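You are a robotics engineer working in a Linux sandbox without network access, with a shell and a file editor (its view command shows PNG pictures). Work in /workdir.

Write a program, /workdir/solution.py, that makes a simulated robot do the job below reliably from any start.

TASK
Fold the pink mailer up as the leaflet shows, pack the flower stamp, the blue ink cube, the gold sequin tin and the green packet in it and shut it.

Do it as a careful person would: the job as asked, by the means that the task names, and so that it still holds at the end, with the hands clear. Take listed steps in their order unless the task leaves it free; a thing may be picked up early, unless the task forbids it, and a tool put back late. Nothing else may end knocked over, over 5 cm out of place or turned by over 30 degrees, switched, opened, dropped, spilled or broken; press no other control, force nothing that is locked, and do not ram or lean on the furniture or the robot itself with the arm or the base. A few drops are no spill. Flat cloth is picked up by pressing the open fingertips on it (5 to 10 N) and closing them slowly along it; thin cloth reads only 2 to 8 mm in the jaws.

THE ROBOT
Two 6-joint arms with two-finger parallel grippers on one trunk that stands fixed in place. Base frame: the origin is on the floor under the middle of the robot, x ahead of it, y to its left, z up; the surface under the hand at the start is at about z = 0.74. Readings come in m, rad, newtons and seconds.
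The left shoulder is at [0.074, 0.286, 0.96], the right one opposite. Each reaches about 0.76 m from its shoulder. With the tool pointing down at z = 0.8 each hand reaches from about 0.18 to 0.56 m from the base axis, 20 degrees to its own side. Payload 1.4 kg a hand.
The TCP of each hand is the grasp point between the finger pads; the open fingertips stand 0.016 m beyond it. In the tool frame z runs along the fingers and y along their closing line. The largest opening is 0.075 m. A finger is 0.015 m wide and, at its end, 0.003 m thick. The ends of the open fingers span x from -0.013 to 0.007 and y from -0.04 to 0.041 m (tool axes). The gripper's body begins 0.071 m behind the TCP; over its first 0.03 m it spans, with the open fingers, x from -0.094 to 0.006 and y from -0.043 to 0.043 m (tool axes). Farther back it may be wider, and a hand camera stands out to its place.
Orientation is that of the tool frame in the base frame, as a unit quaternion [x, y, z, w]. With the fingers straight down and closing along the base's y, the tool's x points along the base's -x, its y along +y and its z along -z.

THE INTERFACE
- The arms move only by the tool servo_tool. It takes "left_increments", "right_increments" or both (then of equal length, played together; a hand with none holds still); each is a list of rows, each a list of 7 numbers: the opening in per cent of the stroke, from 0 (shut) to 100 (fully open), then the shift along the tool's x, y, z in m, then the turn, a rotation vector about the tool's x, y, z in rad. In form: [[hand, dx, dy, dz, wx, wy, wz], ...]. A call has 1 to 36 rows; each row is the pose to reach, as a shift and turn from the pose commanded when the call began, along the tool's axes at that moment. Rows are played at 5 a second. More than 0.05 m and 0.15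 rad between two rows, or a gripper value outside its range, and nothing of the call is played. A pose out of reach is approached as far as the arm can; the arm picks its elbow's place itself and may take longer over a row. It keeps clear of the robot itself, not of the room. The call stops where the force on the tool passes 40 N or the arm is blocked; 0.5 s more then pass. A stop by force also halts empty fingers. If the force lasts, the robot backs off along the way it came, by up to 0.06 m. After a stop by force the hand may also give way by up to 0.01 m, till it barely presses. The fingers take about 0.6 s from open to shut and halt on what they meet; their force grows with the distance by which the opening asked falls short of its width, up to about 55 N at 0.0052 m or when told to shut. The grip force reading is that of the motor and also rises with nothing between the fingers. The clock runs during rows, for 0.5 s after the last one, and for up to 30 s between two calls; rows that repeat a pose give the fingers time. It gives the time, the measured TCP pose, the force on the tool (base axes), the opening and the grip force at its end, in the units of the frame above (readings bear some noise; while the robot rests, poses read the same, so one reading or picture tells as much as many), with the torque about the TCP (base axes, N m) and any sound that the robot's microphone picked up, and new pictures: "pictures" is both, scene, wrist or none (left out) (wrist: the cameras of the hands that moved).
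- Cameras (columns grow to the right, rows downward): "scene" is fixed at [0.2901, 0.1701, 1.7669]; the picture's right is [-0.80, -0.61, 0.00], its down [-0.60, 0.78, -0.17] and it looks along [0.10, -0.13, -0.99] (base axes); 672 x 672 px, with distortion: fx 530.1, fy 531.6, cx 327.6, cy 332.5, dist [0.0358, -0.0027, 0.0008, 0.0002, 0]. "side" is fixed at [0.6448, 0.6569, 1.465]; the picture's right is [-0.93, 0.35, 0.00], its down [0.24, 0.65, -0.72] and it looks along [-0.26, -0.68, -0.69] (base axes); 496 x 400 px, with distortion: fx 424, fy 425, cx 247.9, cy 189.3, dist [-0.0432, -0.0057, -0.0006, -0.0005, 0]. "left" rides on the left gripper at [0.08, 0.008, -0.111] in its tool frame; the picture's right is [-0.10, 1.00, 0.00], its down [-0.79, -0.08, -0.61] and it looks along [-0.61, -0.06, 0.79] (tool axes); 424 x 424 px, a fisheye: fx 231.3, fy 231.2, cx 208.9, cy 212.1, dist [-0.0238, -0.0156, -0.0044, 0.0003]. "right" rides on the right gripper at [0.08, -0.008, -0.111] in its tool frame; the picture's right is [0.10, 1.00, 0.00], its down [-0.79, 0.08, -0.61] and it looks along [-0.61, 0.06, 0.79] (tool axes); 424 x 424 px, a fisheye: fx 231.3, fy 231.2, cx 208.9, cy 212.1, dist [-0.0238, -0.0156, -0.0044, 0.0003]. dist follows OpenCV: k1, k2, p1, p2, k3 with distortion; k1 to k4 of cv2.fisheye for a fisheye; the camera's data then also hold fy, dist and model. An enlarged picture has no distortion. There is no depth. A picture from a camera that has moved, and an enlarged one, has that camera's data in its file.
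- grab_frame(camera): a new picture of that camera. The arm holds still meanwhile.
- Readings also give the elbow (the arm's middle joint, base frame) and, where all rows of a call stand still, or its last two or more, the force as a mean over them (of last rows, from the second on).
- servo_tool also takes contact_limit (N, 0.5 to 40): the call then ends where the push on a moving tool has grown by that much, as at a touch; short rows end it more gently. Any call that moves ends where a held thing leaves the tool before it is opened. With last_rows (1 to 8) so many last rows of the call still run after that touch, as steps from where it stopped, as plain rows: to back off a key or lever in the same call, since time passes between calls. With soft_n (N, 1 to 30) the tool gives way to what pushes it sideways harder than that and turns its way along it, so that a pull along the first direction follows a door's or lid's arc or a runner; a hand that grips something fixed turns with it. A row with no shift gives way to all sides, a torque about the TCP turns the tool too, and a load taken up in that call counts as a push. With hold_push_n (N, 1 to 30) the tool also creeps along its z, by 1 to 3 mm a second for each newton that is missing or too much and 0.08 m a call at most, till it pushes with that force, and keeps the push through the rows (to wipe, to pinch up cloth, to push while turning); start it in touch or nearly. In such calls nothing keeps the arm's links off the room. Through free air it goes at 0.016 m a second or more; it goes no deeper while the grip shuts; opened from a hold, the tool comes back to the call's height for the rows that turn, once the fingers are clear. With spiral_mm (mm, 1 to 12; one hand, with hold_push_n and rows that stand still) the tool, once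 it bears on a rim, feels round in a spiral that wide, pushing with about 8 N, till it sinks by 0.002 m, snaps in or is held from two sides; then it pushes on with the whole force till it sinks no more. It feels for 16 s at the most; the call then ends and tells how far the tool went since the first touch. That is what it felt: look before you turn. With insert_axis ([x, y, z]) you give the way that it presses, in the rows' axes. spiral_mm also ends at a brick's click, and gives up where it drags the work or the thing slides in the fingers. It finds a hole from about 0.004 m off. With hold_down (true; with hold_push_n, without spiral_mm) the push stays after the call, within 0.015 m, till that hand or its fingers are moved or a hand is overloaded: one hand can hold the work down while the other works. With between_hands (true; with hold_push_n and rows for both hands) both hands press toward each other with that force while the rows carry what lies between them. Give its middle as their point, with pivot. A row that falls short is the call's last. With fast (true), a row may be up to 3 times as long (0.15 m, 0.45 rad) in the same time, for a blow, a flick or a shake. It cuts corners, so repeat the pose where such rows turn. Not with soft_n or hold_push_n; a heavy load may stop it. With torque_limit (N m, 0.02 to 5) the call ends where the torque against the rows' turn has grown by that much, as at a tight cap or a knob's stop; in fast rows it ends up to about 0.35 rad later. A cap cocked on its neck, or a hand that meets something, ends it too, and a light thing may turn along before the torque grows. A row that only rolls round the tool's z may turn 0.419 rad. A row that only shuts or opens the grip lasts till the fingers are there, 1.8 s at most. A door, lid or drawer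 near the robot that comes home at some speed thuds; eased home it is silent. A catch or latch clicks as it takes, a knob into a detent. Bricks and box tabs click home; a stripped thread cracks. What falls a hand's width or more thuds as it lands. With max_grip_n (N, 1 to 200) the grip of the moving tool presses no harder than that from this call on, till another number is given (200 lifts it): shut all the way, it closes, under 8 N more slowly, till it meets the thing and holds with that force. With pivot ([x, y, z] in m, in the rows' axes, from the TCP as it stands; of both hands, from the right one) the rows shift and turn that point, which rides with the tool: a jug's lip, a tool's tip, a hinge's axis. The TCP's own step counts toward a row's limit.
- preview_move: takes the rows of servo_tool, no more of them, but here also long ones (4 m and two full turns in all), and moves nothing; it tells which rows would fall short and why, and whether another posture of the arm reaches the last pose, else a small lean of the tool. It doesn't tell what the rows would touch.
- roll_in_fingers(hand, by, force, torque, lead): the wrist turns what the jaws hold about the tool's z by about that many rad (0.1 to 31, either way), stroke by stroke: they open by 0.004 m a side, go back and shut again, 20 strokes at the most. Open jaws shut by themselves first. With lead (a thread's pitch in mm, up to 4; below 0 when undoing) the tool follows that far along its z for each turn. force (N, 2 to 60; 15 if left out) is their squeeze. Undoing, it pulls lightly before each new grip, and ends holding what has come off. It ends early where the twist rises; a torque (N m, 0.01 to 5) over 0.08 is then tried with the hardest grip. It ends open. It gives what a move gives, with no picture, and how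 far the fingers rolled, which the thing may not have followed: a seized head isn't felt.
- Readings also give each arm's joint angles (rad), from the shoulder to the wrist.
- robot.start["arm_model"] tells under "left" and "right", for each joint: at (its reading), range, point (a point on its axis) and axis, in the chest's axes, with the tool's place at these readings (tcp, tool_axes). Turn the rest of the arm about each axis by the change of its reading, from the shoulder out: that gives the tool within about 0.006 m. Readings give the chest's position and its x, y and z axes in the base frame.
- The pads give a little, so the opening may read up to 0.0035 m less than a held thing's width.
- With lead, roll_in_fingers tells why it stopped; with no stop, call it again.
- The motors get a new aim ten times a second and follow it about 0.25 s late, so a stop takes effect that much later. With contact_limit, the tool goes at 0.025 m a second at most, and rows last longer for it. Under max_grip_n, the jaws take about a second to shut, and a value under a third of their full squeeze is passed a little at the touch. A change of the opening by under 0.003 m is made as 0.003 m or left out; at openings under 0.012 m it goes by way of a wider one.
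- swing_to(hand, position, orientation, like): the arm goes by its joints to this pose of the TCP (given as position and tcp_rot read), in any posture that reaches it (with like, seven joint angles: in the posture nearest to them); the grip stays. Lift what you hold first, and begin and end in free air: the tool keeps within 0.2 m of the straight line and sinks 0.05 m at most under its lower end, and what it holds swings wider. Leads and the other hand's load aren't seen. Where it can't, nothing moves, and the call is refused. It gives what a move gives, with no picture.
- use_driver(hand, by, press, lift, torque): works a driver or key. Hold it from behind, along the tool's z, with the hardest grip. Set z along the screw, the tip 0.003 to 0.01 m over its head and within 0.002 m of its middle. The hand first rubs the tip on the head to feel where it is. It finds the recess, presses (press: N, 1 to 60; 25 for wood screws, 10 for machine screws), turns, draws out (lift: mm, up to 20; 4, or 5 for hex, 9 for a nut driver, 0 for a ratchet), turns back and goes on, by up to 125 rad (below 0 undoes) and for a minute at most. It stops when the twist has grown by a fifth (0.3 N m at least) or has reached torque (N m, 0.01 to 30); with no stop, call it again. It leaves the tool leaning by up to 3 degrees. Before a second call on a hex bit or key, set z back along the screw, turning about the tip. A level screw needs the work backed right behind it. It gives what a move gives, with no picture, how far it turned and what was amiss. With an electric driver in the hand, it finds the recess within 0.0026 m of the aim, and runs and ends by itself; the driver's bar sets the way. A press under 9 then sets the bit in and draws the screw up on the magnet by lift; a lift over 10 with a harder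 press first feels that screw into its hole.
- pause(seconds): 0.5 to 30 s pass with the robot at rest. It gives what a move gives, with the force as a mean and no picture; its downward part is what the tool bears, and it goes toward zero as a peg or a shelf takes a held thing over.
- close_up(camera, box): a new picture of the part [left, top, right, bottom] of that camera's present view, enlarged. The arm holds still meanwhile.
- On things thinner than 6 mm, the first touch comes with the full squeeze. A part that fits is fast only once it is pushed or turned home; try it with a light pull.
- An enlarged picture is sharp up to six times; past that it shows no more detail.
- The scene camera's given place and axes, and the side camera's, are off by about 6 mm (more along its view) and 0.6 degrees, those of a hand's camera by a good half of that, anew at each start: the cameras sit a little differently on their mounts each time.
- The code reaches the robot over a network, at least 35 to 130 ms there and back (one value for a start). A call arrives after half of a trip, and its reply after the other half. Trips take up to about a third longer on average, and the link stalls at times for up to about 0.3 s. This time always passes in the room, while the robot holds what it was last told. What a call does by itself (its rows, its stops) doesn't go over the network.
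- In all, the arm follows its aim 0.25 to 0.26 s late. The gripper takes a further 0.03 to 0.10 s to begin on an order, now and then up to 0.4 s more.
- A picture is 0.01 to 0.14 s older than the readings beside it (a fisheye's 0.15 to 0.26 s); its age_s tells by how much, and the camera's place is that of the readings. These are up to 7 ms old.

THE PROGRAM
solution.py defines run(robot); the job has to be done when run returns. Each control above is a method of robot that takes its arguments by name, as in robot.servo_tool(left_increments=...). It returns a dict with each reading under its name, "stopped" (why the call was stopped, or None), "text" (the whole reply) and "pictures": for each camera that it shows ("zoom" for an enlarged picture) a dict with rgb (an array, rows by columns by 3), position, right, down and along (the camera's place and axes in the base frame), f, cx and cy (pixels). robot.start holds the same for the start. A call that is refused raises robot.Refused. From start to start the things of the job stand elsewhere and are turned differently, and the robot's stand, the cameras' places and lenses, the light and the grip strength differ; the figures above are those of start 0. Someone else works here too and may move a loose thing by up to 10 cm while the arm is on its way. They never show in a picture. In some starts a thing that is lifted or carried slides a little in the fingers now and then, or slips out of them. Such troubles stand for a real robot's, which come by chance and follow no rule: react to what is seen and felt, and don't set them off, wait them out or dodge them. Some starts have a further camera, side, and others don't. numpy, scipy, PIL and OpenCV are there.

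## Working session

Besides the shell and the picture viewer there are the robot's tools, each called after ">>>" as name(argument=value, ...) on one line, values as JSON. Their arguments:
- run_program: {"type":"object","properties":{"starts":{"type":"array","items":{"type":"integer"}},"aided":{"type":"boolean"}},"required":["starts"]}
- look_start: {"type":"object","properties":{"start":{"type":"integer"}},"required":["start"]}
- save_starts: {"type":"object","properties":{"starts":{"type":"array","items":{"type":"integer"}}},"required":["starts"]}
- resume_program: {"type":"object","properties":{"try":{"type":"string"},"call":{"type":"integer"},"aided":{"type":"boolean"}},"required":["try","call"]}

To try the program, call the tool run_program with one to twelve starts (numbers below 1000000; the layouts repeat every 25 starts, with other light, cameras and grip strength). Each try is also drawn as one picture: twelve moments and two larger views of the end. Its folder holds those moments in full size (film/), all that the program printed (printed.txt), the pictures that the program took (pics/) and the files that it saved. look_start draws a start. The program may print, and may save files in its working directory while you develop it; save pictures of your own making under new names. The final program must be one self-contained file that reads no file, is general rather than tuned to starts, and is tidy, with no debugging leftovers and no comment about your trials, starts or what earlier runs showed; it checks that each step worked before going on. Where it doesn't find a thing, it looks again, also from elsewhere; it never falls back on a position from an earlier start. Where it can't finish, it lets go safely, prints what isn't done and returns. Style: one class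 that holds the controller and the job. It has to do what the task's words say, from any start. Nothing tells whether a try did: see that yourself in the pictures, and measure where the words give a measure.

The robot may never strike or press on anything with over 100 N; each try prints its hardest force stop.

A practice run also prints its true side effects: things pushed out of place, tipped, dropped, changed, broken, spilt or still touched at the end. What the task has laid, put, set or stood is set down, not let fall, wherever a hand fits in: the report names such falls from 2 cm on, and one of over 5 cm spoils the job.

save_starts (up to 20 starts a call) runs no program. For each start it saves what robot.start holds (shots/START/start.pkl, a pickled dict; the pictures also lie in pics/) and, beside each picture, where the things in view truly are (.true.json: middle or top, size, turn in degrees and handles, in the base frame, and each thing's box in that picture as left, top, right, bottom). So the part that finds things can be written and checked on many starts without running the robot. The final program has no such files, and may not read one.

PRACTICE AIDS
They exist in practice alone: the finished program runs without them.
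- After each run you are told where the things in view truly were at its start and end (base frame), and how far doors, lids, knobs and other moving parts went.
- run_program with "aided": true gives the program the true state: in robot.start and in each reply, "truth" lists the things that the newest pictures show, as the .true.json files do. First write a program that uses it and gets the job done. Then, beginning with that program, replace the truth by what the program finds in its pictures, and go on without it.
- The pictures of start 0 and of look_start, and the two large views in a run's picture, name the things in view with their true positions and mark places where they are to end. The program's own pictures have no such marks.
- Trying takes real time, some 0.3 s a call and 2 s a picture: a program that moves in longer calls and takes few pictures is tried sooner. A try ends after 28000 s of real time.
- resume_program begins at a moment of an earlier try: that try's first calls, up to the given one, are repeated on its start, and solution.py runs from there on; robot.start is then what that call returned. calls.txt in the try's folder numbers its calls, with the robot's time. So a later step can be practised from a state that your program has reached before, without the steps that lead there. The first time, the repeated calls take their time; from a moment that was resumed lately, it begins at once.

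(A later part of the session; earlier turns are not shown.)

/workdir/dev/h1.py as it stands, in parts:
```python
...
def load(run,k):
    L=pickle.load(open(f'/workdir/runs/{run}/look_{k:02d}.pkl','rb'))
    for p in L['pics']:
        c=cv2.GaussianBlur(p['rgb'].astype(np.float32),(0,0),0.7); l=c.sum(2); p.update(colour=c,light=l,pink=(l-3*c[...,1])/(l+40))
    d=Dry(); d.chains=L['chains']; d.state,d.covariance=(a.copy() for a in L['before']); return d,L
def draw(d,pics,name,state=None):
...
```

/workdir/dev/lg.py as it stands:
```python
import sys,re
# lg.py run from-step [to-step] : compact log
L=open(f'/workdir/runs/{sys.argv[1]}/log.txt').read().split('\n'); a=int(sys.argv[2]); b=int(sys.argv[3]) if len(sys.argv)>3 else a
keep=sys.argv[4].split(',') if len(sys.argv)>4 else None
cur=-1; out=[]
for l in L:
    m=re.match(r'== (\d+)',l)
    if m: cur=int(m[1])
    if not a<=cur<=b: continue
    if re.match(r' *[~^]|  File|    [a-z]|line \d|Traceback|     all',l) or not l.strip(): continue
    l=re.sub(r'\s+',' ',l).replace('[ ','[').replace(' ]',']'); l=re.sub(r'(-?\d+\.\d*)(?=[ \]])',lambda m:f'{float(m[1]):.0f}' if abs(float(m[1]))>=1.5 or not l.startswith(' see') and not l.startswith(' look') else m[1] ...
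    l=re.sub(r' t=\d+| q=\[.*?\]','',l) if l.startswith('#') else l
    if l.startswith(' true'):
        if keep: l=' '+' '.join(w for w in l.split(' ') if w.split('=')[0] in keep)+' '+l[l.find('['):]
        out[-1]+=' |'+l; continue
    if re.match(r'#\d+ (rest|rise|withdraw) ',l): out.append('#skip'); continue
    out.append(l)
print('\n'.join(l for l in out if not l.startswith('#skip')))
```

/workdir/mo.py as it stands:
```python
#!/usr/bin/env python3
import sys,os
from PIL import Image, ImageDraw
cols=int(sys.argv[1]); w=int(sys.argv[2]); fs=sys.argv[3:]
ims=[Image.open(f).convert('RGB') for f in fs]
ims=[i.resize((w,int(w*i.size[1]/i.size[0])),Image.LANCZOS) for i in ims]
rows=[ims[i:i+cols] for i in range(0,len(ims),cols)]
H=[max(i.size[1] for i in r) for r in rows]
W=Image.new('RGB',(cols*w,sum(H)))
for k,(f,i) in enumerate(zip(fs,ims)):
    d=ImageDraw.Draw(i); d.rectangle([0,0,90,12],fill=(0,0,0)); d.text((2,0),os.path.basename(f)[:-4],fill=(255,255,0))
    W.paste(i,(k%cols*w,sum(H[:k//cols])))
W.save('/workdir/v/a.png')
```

```bash
cd /workdir && python3 - <<'EOF'
exec(open('/workdir/dev/h1.py').read().split("if __name__")[0])
d,L=load('100_start1',28); d.state=L['after'].copy(); draw(d,L['pics'],'/workdir/v/b.png')
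im=cv2.imread('/workdir/v/b.png'); cv2.imwrite('/workdir/v/a.png',cv2.resize(im,None,fx=.62,fy=.62,interpolation=cv2.INTER_AREA))
EOF
grep -h look runs/100_start*/log.txt | sed -E 's/.*share=([0-9.]+).*/\1/' | sort -n | awk '{a[NR]=$1} END{print a[1],a[2],a[3],a[int(NR*.05)],a[int(NR*.25)],a[int(NR/2)],NR}'; python3 dev/lg.py 100_start7 3 3 | tail -n +18 | cut -c1-150 | head -60
```

```text
0.68 0.73 0.73 0.76 0.83 0.88 210
#53 pinch l tip=[204 120 29] err=[-0 -0 -0] rot=0 F=[-2 1 -1] gap=3
#55 bear_on r tip=[-94 -14 10] err=[1 1 -1] rot=0 F=[-0 0 -0] gap=37
#56 lean r tip=[-95 -16 3] err=[-0 -1 0] rot=0 F=[1 -2 19] gap=37
#57 lean r tip=[-96 -16 2] err=[-1 -1 -1] rot=0 F=[0 -3 23] gap=37
#58 crease_front l tip=[5 128 259] err=[3 0 0] rot=1 F=[2 1 -1] gap=3
#59 crease_front l tip=[138 120 174] err=[-2 -1 -0] rot=0 F=[-0 1 1] gap=3
#61 crease_front l tip=[200 118 42] err=[-1 -2 1] rot=0 F=[-0 0 -0] gap=3
#61 crease_front r tip=[-5 -77 90] err=[0 -2 -0] rot=0 F=[-0 -1 -1] gap=40
 look4 #64 share=0.78 box=[338 102 6] d=[3 3 0.4] tilt=1.0 front=34/31
#65 bear_on r tip=[-6 -42 11] err=[-1 0 0] rot=0 F=[-1 -0 1] gap=7
#66 lean r tip=[-6 -43 0] err=[-2 -1 -2] rot=0 F=[0 -1 12] gap=7
#67 lean r tip=[-8 -45 -2] err=[-4 -3 -5] rot=1 F=[0 -3 22] gap=7
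#68 raise_back l tip=[68 131 145] err=[8 0 1] rot=2 F=[5 5 4] gap=3
#69 raise_back l tip=[145 130 117] err=[-0 2 -1] rot=1 F=[0 1 -0] gap=3
#70 raise_back r tip=[-6 -41 2] err=[-1 1 -1] rot=1 F=[0 -0 3] gap=7
#71 slide l tip=[215 140 117] err=[-3 1 -1] rot=0 F=[-2 -1 -0] gap=3
#71 slide r tip=[62 -30 4] err=[-8 1 1] rot=2 F=[-1 1 3] gap=7
#73 fold_back r tip=[-2 -204 69] err=[-2 2 -1] rot=0 F=[0 -1 0] gap=75
 look5 #76 share=0.91 box=[398 123 5] d=[4 3 0.2] tilt=0.0 back=46
#77 bear_on r tip=[-0 -212 13] err=[-0 -0 2] rot=0 F=[-1 -0 1] gap=75
#78 lean r tip=[-2 -214 1] err=[-2 -2 -2] rot=0 F=[1 -1 13] gap=75
#79 lean r tip=[-5 -215 -1] err=[-5 -3 -4] rot=0 F=[1 -2 24] gap=75
#80 fold_back l tip=[-31 129 111] err=[1 -2 1] rot=1 F=[-1 2 4] gap=3
#81 fold_back l tip=[-30 129 111] err=[1 -1 1] rot=1 F=[-4 2 6] gap=2
#82 fold_back l tip=[-11 130 116] err=[2 -0 1] rot=2 F=[-5 4 20] gap=2
#83 fold_back l tip=[-5 130 115] err=[1 -0 1] rot=2 F=[-2 4 22] gap=2
#84 fold_back l tip=[-8 130 112] err=[2 0 2] rot=2 F=[-4 5 23] gap=2
#85 fold_back l tip=[-10 131 109] err=[1 0 3] rot=1 F=[-5 7 26] gap=2
#86 fold_back l tip=[-12 131 106] err=[1 0 4] rot=2 F=[-5 8 30] gap=2
 STOP 87 stopped in row 2 (left hand): the force on the tool passed its limit at 45 N (the readings are from after the stop); the
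#87 fold_back l tip=[-4 130 112] err=[0 0 0] rot=0 F=[-4 5 18] gap=2
ravel
 {} if grip is None else {"max_grip_n": grip})
RuntimeError: stopped in row 2 (left hand): the force on the tool passed its limit at 45 N (the readings are from after the stop); the commanded pose 
#88 release l tip=[-10 130 106] err=[-6 -0 -6] rot=2 F=[-0 -0 1] gap=32
#93 release r tip=[-1 -213 2] err=[-0 -0 -0] rot=0 F=[-1 -0 5] gap=75
 look6 #100 share=0.93 box=[403 123 4] d=[3 3 -0.2] tilt=0.0 LW=24/18 RBE=-0/-11
#101 fold_back l tip=[130 129 127] err=[-1 2 -0] rot=0 F=[2 1 -0] gap=44
#102 pinch l tip=[130 128 128] err=[-1 1 1] rot=0 F=[1 -0 1] gap=0
RuntimeError: the left hand does not hold the card
#103 release l tip=[130 128 128] err=[-1 1 1] rot=0 F=[0 0 0] gap=32
#107 release r tip=[-12 -199 129] err=[-1 -0 -1] rot=0 F=[0 1 -1] gap=75
 look7 #113 share=0.86 box=[402 120 4] d=[3 2 -0.2] tilt=0.0 LBE=-0/-11 LW=35/18 RBE=-0/-11
#114 fold_back l tip=[92 122 144] err=[-1 -1 1] rot=0 F=[-1 -1 0] gap=45
#115 pinch l tip=[92 119 145] err=[-2 -3 2] rot=1 F=[-0 0 1] gap=3
#116 fold_back r tip=[-0 -205 70] err=[-0 -0 0] rot=0 F=[-1 -0 0] gap=75
 look8 #119 share=0.76 box=[405 117 5] d=[4 3 -0.3] tilt=0.0 back=69 lid=0/-11 LBE=-0/-11 LW=42/32 RBE=-0/-11
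#120 bear_on r tip=[2 -212 11] err=[2 -0 0] rot=0 F=[-1 0 0] gap=75
#121 lean r tip=[-1 -213 1] err=[-1 -1 -2] rot=0 F=[1 -1 15] gap=75
#122 lean r tip=[-4 -213 -0] err=[-4 -1 -3] rot=0 F=[2 -2 22] gap=75
#123 lean r tip=[-6 -213 -2] err=[-6 -1 -5] rot=1 F=[1 -3 26] gap=75
#124 fold_back l tip=[-38 126 105] err=[-7 -5 -5] rot=3 F=[-0 0 3] gap=3
#125 fold_back l tip=[-39 126 104] err=[-7 -5 -5] rot=3 F=[-2 1 4] gap=2
#126 fold_back l tip=[-17 127 113] err=[-4 -3 -2] rot=1 F=[-4 2 16] gap=2
#127 fold_back l tip=[-11 127 113] err=[-5 -3 -1] rot=2 F=[-4 2 18] gap=2
#128 fold_back l tip=[-13 127 110] err=[-4 -3 0] rot=2 F=[-3 4 21] gap=2
#129 fold_back l tip=[-14 127 107] err=[-4 -4 1] rot=2 F=[-3 4 22] gap=2
#130 fold_back l tip=[-16 127 104] err=[-3 -3 2] rot=2 F=[-5 4 26] gap=2
#132 fold_back l tip=[78 133 143] err=[-3 3 0] rot=2 F=[-1 -0 0] gap=2
#133 release l tip=[80 132 144] err=[-1 2 1] rot=0 F=[-1 -0 1] gap=32
```

View /workdir/v/a.png

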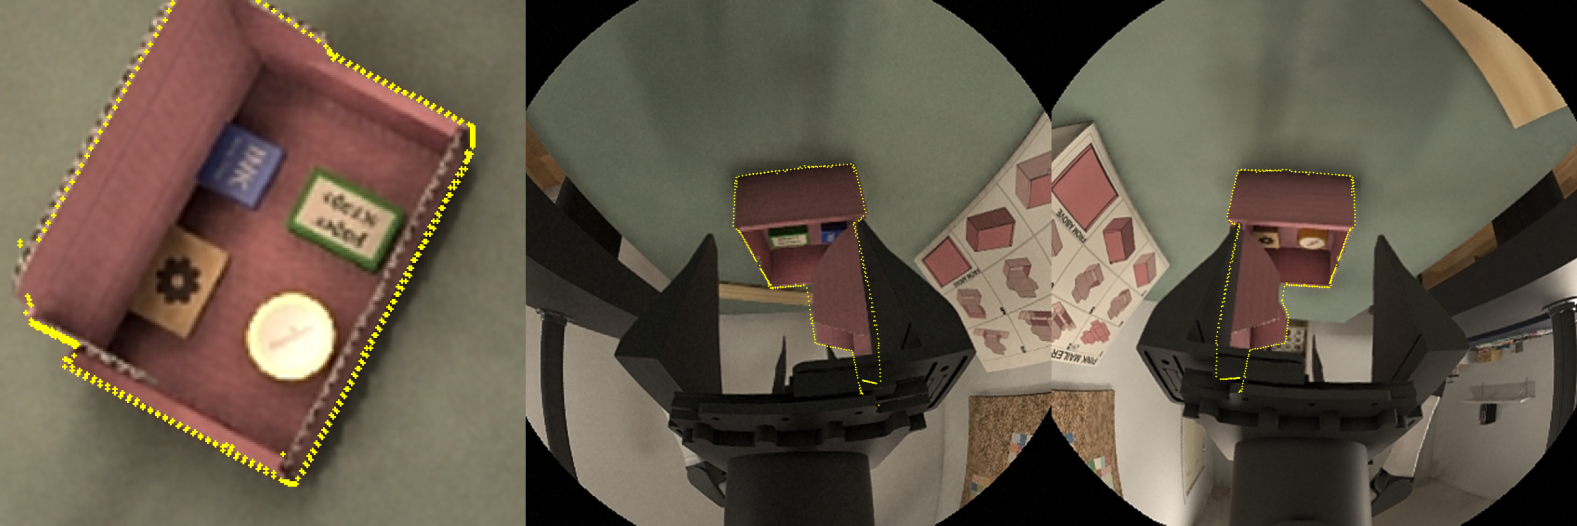

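```bash
cd /workdir && python3 - <<'EOF'
import re,glob,numpy as np
def bb(x,z):
    x-=61.5; z-=1.5; s=np.hypot(x,z); return np.degrees(np.arctan2(z,x)+np.arccos(min(1,(63.2**2+s*s-79.3**2)/(2*63.2*s))))
for st in (1,2,3,5,6,7,8):
    L=open(f'runs/100_start{st}/log.txt').read().split('\n'); out=[]; cur=0
    for l in L:
        m=re.match(r'== (\d+)',l)
        if m: cur=int(m[1])
        m=re.match(r'#\d+ t=\S+ fold_back l tip=\[(.*?)\].*F=\[(.*?)\]',l)
        if m and cur==3:
            t=np.array(m[1].split(),float); F=np.array(m[2].split(),float)
            if F[2]>14: out.append(f'{bb(t[0],t[2]):.0f}@{F[2]:.0f}')
        if l.startswith('     all') and cur in(3,4,5,6):
            m=re.search(r'back=(\S+)',l); f=re.search(r'front=(\S+)',l)
            if m and int(m[1].split('/')[0])>55: out.append(f'[{cur}]b{m[1]}')
    print(st,' '.join(out))
EOF
grep -E '^     all' runs/100_start7/log.txt | tail -7 | cut -c1-150; python3 dev/lg.py 100_start16 3 3 | grep -B7 -A22 -m1 STOP | cut -c1-150
```

```text
1 145@20 148@21 151@22 154@25 157@28 [3]b92 [4]b91 [5]b89/89 [5]b81 [6]b81/81 [6]b69
2 142@19 147@22 151@21 153@25 156@29 [3]b91 [4]b90 [5]b89/90 [5]b81 [6]b81/81 [6]b67
3 141@20 145@23 149@24 153@24 155@27 157@30 [3]b92 [4]b92 [5]b90/90 [5]b82 [6]b82/82 [6]b68
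5 142@18 145@21 150@24 153@25 156@29 [3]b90 [4]b90 [5]b90/89 [5]b81 [6]b82/81 [6]b68
6 142@19 146@22 150@23 153@25 156@28 [3]b91 [4]b89 [5]b88/88 [5]b82 [6]b82/81 [6]b70
7 143@20 146@22 149@23 152@26 155@30 150@18 [3]b67 [3]b69 144@16 147@18 150@21 153@22 156@26 [3]b85 [4]b85 [5]b85/84 [5]b82 [6]b83/82 [6]b73 [6]b73 [6]b73/72 [6]b72 [6]b72 [6]b72/72 [6]b72
8 144@19 146@22 150@23 154@25 156@26 [3]b92 [4]b91 [5]b90/89 [5]b81 [6]b81/81 [6]b67
     all front=93 back=73 lid=-11 LFE=96/92 LBE=91 RFE=95/90 RBE=70/86 4.0s
     all front=94 back=73 lid=-11 LFE=94/92 LBE=93/91 RFE=93/90 RBE=71 2.6s
     all front=93/90 back=73/72 lid=-11 LFE=95/92 LBE=93/91 RFE=92 RBE=69 2.8s
     all front=93 back=72 lid=-11 LFE=94/91 LBE=93 RFE=95/90 RBE=65 4.0s
     all front=93 back=72 lid=-11 LFE=92/91 LBE=93 RFE=93/90 RBE=65 2.9s
     all front=93/90 back=72/72 lid=-11 LFE=92/91 LBE=93/91 RFE=92 RBE=61 2.9s
     all front=93 back=72 lid=-11 LFE=91/91 LBE=93 RFE=94/90 RBE=68 4.0s
#93 crease_front l tip=[201 120 42] err=[-0 -0 1] rot=0 F=[-2 -0 1] gap=2
#93 crease_front r tip=[-4 -74 90] err=[1 0 0] rot=0 F=[-1 -0 1] gap=40
 look6 #96 share=0.73 box=[329 178 21] d=[-10 -3 -0.6] tilt=1.0 front=30/32
#97 bear_on r tip=[-5 -42 12] err=[0 0 1] rot=0 F=[-0 -1 2] gap=9
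#98 lean r tip=[-8 -44 -1] err=[-3 -2 -4] rot=0 F=[1 -0 11] gap=9
#99 lean r tip=[-12 -46 -6] err=[-7 -4 -9] rot=1 F=[2 -0 19] gap=9
#100 lean r tip=[-13 -47 -6] err=[-8 -5 -9] rot=1 F=[2 -0 22] gap=9
 STOP 101 stopped in row 18 (right hand): the force on the tool passed its limit at 40 N (the readings are from after the stop); t
#101 raise_back l tip=[71 132 144] err=[0 0 0] rot=0 F=[-0 -0 1] gap=3
vel
 {} if grip is None else {"max_grip_n": grip})
RuntimeError: stopped in row 18 (right hand): the force on the tool passed its limit at 40 N (the readings are from after the stop); the commanded pos
#102 release l tip=[71 132 144] err=[-0 -0 0] rot=1 F=[1 -2 0] gap=32
#107 release r tip=[-7 -40 1] err=[1 -0 0] rot=0 F=[1 -0 4] gap=32
 look7 #114 share=0.85 box=[319 173 24] d=[-10 -4 -0.2] tilt=0.0 LW=38/20
#115 take_flat_wing l tip=[197 152 6] err=[1 -0 1] rot=0 F=[-0 -0 0] gap=28
#116 take_flat_wing l tip=[196 120 4] err=[0 0 -0] rot=0 F=[2 2 -0] gap=28
#117 take_flat_wing l tip=[203 120 28] err=[-1 0 -1] rot=0 F=[0 1 0] gap=10
#118 pinch l tip=[204 121 28] err=[-0 1 -1] rot=0 F=[-0 0 -0] gap=0
RuntimeError: the left hand does not hold the card
#119 release l tip=[203 121 28] err=[-1 1 -1] rot=0 F=[0 0 -1] gap=32
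#123 release r tip=[-18 -206 129] err=[-1 -0 -1] rot=0 F=[1 1 -0] gap=75
 look8 #129 share=0.86 box=[320 170 22] d=[-11 -4 -0.9] tilt=0.0 LW=39/20
#130 take_flat_wing l tip=[196 152 5] err=[-0 -0 0] rot=0 F=[0 -0 1] gap=28
#131 take_flat_wing l tip=[197 121 5] err=[1 1 -0] rot=0 F=[0 1 -2] gap=28
#132 take_flat_wing l tip=[204 120 28] err=[-0 -0 -1] rot=0 F=[2 -0 -0] gap=10
#133 pinch l tip=[204 121 28] err=[0 0 -1] rot=0 F=[0 0 -0] gap=0
RuntimeError: the left hand does not hold the card
#134 release l tip=[204 121 28] err=[0 0 -1] rot=0 F=[-0 -0 -1] gap=32
#138 release r tip=[-12 -208 131] err=[-0 -0 1] rot=0 F=[0 0 0] gap=75
```

```bash
cd /workdir && grep -E '^#(9[7-9]|10[0-2]) |STOP' runs/100_start16/log.txt | cut -c1-200; grep -A14 -m1 'STOP' runs/100_start16/log.txt | grep -v '^#' | head -3 | cut -c1-250; for s in 1 2 3 5 6 7 8; do grep -B1 -m1 'raise_back l' runs/100_start$s/log.txt | cut -c1-140; done; sed -n '112,122p' runs/100_start16/calls.txt | cut -c1-200
```

```text
#97 t=137.9 bear_on r tip=[ -4.8 -41.6  11.7] err=[0.2 0.4 0.7] rot=0.1 F=[-0.5 -1.1  1.5] gap=9.0 q=[ 49  52  83  18  51 -54]
#98 t=139.5 lean r tip=[ -8.  -44.5  -1. ] err=[-3.  -2.4 -4. ] rot=0.5 F=[ 1.3 -0.2 10.9] gap=9.0 q=[ 49  53  84  17  52 -54]
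#99 t=140.6 lean r tip=[-12.4 -46.5  -5.8] err=[-7.4 -4.4 -8.8] rot=1.1 F=[ 1.7 -0.5 19.2] gap=9.0 q=[ 49  53  85  17  51 -54]
#100 t=141.4 lean r tip=[-12.8 -46.9  -6.1] err=[-7.8 -4.9 -9.1] rot=1.1 F=[ 2.2 -0.2 22.5] gap=9.0 q=[ 49  53  85  17  51 -54]
   STOP 101 stopped in row 18 (right hand): the force on the tool passed its limit at 40 N (the readings are from after the stop); t
#101 t=145.9 raise_back l tip=[ 71.2 132.1 144.5] err=[0. 0. 0.] rot=0.0 F=[-0.1 -0.4  1. ] gap=2.8 q=[-19   5 124  45  52 -87]
#102 t=147.5 release l tip=[ 71.  132.  144.5] err=[-0.1 -0.1  0. ] rot=0.7 F=[ 0.7 -1.5  0.2] gap=31.9 q=[-19   5 124  45  52 -88]
   STOP 101 stopped in row 18 (right hand): the force on the tool passed its limit at 40 N (the readings are from after the stop); t
vel
    try: Packer.travel(s,ways,**kw)
#94 t=119.3 lean r tip=[-12.1 -46.9  -2.8] err=[-7.1 -4.9 -5.8] rot=0.9 F=[ 0.9  0.5 20.8] gap=7.3 q=[ 46  42 109  -3  61 -40]
#95 t=123.6 raise_back l tip=[ 66.4 131.3 144.1] err=[6.4 0.9 0.1] rot=1.8 F=[5.8 1.9 2.7] gap=3.2 q=[ -3  20 105  52  52 -87]
#118 t=148.6 lean r tip=[-14.2 -48.   -5.8] err=[-9.2 -6.  -8.8] rot=1.4 F=[ 1.8  0.3 22.8] gap=7.2 q=[ 47  49  94   4  59 -45]
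#119 t=152.8 raise_back l tip=[ 66.9 130.3 144.3] err=[ 6.9 -0.1  0.3] rot=1.8 F=[5.5 2.6 2. ] gap=3.2 q=[-10  20 105  53  53 -87]
#74 t=103.6 lean r tip=[-13.9 -48.1  -6.9] err=[-8.9 -6.1 -9.9] rot=1.6 F=[ 4.2  2.4 21.5] gap=7.6 q=[ 47  53  85   9  57 -47]
#75 t=108.3 raise_back l tip=[ 65.5 130.8 145. ] err=[5.5 0.4 1. ] rot=1.8 F=[5.9 2.5 1.8] gap=3.2 q=[-13  23 102  53  52 -94]
#67 t=89.9 lean r tip=[-10.3 -48.9  -3.5] err=[-5.3 -6.9 -6.5] rot=0.5 F=[-1.6 -1.7 20.7] gap=7.3 q=[ 48  41 112  -2  61 -35]
#68 t=94.2 raise_back l tip=[ 65.9 131.1 145.3] err=[5.9 0.7 1.3] rot=1.3 F=[4.8 3.7 4.4] gap=2.6 q=[ -7  14 114  54  52 -90]
#73 t=101.5 lean r tip=[-10.3 -46.4  -3.6] err=[-5.2 -4.4 -6.6] rot=0.9 F=[-0.4  0.1 20.6] gap=8.8 q=[ 40  48  95  12  53 -49]
#74 t=106.3 raise_back l tip=[ 66.1 131.1 144.3] err=[6.1 0.7 0.3] rot=1.7 F=[3.2 2.4 1.8] gap=3.3 q=[ -4  20 105  46  54 -78]
#67 t=87.2 lean r tip=[ -8.5 -45.3  -2.1] err=[-3.5 -3.3 -5.1] rot=0.7 F=[ 0.5 -3.2 21.9] gap=7.2 q=[ 43  42 107   6  57 -48]
#68 t=91.9 raise_back l tip=[ 67.8 130.7 145.4] err=[7.8 0.3 1.4] rot=2.0 F=[5.3 4.7 3.7] gap=3.4 q=[ -2  10 118  43  52 -78]
#73 t=106.0 lean r tip=[-12.1 -48.8  -6.3] err=[-7.1 -6.8 -9.3] rot=1.4 F=[ 0.3 -0.5 22.4] gap=8.6 q=[ 46  55  82  15  54 -49]
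#74 t=110.3 raise_back l tip=[ 67.2 131.1 144.2] err=[7.2 0.7 0.2] rot=1.7 F=[6.  2.3 2. ] gap=3.6 q=[-14  20 105  53  52 -90]
112 158.7 s grab_frame
113 158.8 s grab_frame
114 158.9 s grab_frame
115 164.0 s servo_tool
116 165.4 s servo_tool
117 166.7 s servo_tool
118 168.6 s servo_tool
119 170.2 s servo_tool
120 171.4 s servo_tool
121 172.8 s servo_tool
122 176.4 s servo_tool
```

```bash
cd /workdir && python3 dev/lg.py 100_start0 2 2 | grep -E 'look|slide' | cut -c1-130 | head -24;  python3 dev/lg.py 100_start2 2 2 | grep -E 'look' | cut -c1-130; python3 dev/lg.py 100_start11 1 1 | cut -c1-130 | head -22
```

```text
 look0 #32 share=0.89 box=[312 146 -19] d=[4 0.7 -0.4] tilt=0.0 
#35 slide l tip=[33 218 2] err=[-2 1 -1] rot=0 F=[2 -1 5] gap=0
#35 slide r tip=[202 30 9] err=[9 7 6] rot=3 F=[0 1 -0] gap=0
 look1 #39 share=0.93 box=[327 201 -1.4] d=[4 -0.6 0.6] tilt=0.0 
 look2 #43 share=0.91 box=[327 201 -2] d=[4 -0.6 0.4] tilt=0.0 
#46 slide l tip=[85 142 2] err=[-2 3 -1] rot=1 F=[2 -1 4] gap=0
#46 slide r tip=[191 -94 6] err=[13 -1 3] rot=3 F=[-2 -1 1] gap=0
 look3 #50 share=0.94 box=[335 206 4] d=[4 -0.9 -0.] tilt=0.0 
 look4 #54 share=0.91 box=[335 206 4] d=[4 -1. -0.2] tilt=0.0 
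#57 slide l tip=[91 130 2] err=[0 3 -1] rot=1 F=[-1 -0 4] gap=0
#57 slide r tip=[173 -118 6] err=[12 -4 4] rot=3 F=[-2 -2 1] gap=0
 look5 #61 share=0.94 box=[340 206 6] d=[4 -1.1 -0.2] tilt=0.0 
 look6 #65 share=0.91 box=[339 206 6] d=[3 -1.2 -0.4] tilt=0.0 
#68 slide l tip=[91 125 3] err=[1 0 -0] rot=1 F=[0 1 6] gap=0
#68 slide r tip=[165 -124 5] err=[13 -6 2] rot=3 F=[-2 -0 0] gap=0
 look7 #72 share=0.94 box=[344 204 8] d=[4 -2 -0.4] tilt=0.0 
 look8 #83 share=0.95 box=[343 204 8] d=[3 -2 -0.3] tilt=0.0 
 look9 #87 share=0.91 box=[343 204 8] d=[3 -1.4 -0.5] tilt=0.0 
#90 slide l tip=[94 124 3] err=[3 0 0] rot=1 F=[-0 1 5] gap=0
#90 slide r tip=[158 -124 6] err=[12 -4 3] rot=3 F=[-2 -1 0] gap=0
 look10 #94 share=0.94 box=[352 204 11] d=[3 -2 -0.4] tilt=0.0 
 look11 #98 share=0.92 box=[352 204 10] d=[3 -2 -0.6] tilt=0.0 
#101 slide l tip=[85 118 2] err=[-4 -3 -1] rot=1 F=[1 2 6] gap=0
#101 slide r tip=[141 -130 6] err=[11 -4 3] rot=3 F=[-1 -0 2] gap=0
 look0 #32 share=0.94 box=[358 154 -19] d=[-11 4 0.4] tilt=0.0 
 look1 #39 share=0.94 box=[338 168 -4] d=[-10 4 0.6] tilt=0.0 
 look2 #43 share=0.94 box=[337 168 -4] d=[-11 4 0.5] tilt=0.0 
 look3 #50 share=0.94 box=[342 172 -2] d=[-10 4 0.5] tilt=0.0 
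 look4 #54 share=0.94 box=[342 172 -2] d=[-10 3 0.4] tilt=0.0 
 look5 #61 share=0.94 box=[344 178 -0.9] d=[-10 4 0.1] tilt=0.0 
 look6 #65 share=0.94 box=[344 178 -1.1] d=[-10 4 -0.1] tilt=0.0 
 look7 #72 share=0.95 box=[361 161 7] d=[-10 4 -0.1] tilt=0.0 
 look8 #83 share=0.94 box=[361 161 7] d=[-10 4 -0.1] tilt=0.0 
== 1 fetching far goods @22 t=20 real=31
 see flower stamp #23 scene 0.72 [663 40 749] 170 d=[0. 1.] dyaw=1 foot=0.749 tilt=0 age=0 1.6s
 see blue ink cube #23 scene 0.92 [642 -29 749] 65 d=[1. 2] dyaw=0 foot=0.749 tilt=0 age=0 1.4s
 see gold sequin tin #23 scene 0.82 [620 -99 749] 0 d=[0. 3] dyaw=17 foot=0.749 tilt=0 age=0 1.5s
 see green packet #23 scene 0.87 [598 -169 749] 165 d=[0. 2] dyaw=-2 foot=0.749 tilt=0 age=0 1.6s
#24 pick l tip=[289 -199 74] err=[1 3 -2] rot=1 F=[2 -1 1] gap=57
 see flower stamp #25 left none (1) ([0.663, 0.039, 0.757], 0, 0)
 see flower stamp #27 scene 0.72 [663 40 749] 170 d=[0. 1.] dyaw=1 foot=0.749 tilt=0 age=0 0.4s
#28 pick l tip=[288 -200 78] err=[0 2 2] rot=0 F=[3 -2 0] gap=59
 see flower stamp #29 left none (1) ([0.663, 0.039, 0.757], 0, 0)
 see flower stamp #31 scene 0.73 [663 40 749] 170 d=[0. 1.] dyaw=1 foot=0.749 tilt=0 age=0 0.5s
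#32 pick l tip=[285 -198 72] err=[-3 3 -3] rot=1 F=[2 -2 1] gap=59
 see flower stamp #33 left none (1) ([0.663, 0.039, 0.757], 0, 0)
 see flower stamp #35 scene 0.72 [663 40 749] 170 d=[0. 1.] dyaw=1 foot=0.749 tilt=0 age=0 0.4s
#36 pick l tip=[287 -201 79] err=[-1 1 3] rot=0 F=[-0 -1 1] gap=59
 see flower stamp #37 left none (1) ([0.663, 0.039, 0.757], 0, 0)
 see flower stamp #39 scene 0.72 [663 40 749] 170 d=[0. 1.] dyaw=1 foot=0.749 tilt=0 age=0 0.5s
#40 pick l tip=[283 -202 73] err=[-5 -0 -3] rot=1 F=[3 -2 0] gap=59
 see flower stamp #41 left none (1) ([0.663, 0.039, 0.757], 0, 0)
 see flower stamp #43 scene 0.73 [663 40 749] 170 d=[0. 1.] dyaw=1 foot=0.749 tilt=0 age=0 0.4s
#44 pick l tip=[285 -200 74] err=[-3 2 -2] rot=1 F=[3 -3 -1] gap=59
 see flower stamp #45 left none (1) ([0.663, 0.039, 0.757], 0, 0)
```

```bash
cd /workdir && python3 mo.py 3 424 $(ls runs/100_start11/pics/*left.png | sed -n 6p) $(ls runs/100_start5/pics/*_right.png | awk -F/ '{split($NF,a,"_"); print a[1]+0, $0}' | sort -n | tail -9 | head -2 | cut -d' ' -f2); grep 'see flower' runs/100_start*/log.txt | grep -v none | grep -E 'right|left' | sed -E 's/runs.100_//; s/log.txt: +see flower stamp//; s/foot.*//' | tr -s ' '; grep -B3 -A12 'see green' runs/100_start2/log.txt | grep -E 'see green|pick|put_in|set_down' | cut -c1-130 | tr -s ' ' | sed -n 2,12p
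```

```text
start1/ #285 right 0.73 [ 439. -337. 749.] 65 d=[-10. 6.] dyaw=-3 
start2/ #304 right 0.66 [ 352. -229. 749.] 125 d=[-14. 3.] dyaw=0 
start3/ #262 right 0.71 [ 359. -165. 749.] 85 d=[-12. -2.] dyaw=-1 
start5/ #258 right 0.72 [ 506. -335. 749.] 110 d=[3. 0.] dyaw=12 
start5/ #279 right 0.73 [ 506. -337. 749.] 115 d=[ 2. -1.] dyaw=5 
start5/ #295 right 0.72 [ 509. -337. 749.] 125 d=[3. 1.] dyaw=10 
start6/ #264 right 0.65 [ 366. -251. 749.] 55 d=[-12. -5.] dyaw=1 
start8/ #258 right 0.68 [ 601. -248. 749.] 75 d=[-12. -1.] dyaw=0 
 see green packet #365 scene none (1) ([0.559, -0.126, 0.757], 0, 0)
 see green packet #365 scene none (18) ([0.559, -0.126, 0.757], 0, 0)
 see green packet #366 right 0.86 [ 548. -121. 749.] 125 d=[-11. 5.] dyaw=2 foot=0.749 tilt=0 age=0 0.3s
#367 t=567.0 pick r tip=[ 116. -203.1 74.1] err=[0.3 0.1 1. ] rot=0.2 F=[-1.5 -0.9 -0.2] gap=72.8 q=[ 21 55 57 49 88 -18]
 see green packet #368 right 0.82 [ 549. -120. 749.] 125 d=[-10. 6.] dyaw=2 foot=0.749 tilt=0 age=0 0.3s
#369 t=569.4 pick r tip=[ 117.3 -202.4 14. ] err=[ 0.5 -0. 0.8] rot=0.1 F=[-3.7 -2. -0.3] gap=72.8 q=[ 21 60 61 39 88 -18
#370 t=572.4 pick r tip=[ 117.3 -202. 14. ] err=[0.5 0.4 0.9] rot=0.1 F=[1.2 0.4 0.6] gap=53.2 q=[ 21 59 62 39 88 -18]
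#371 t=573.4 pick r tip=[ 116.9 -201.9 41.9] err=[ 0.1 0.4 -1.3] rot=0.1 F=[ 0.2 1.3 -0.8] gap=53.2 q=[ 21 57 59 44 88 -18
#373 t=577.3 put_in r tip=[ -25.4 -202.1 45.5] err=[-0.4 0.2 0.5] rot=0.1 F=[-1.4 -1.1 1.3] gap=0.0 q=[ 26 29 109 24 96 1
 self.carry(name, self.put_in)
 see green packet #386 scene 0.88 [ 518. -122. 749.] 115 d=[-9. 7.] dyaw=-2 foot=0.749 tilt=0 age=0 0.3s
```

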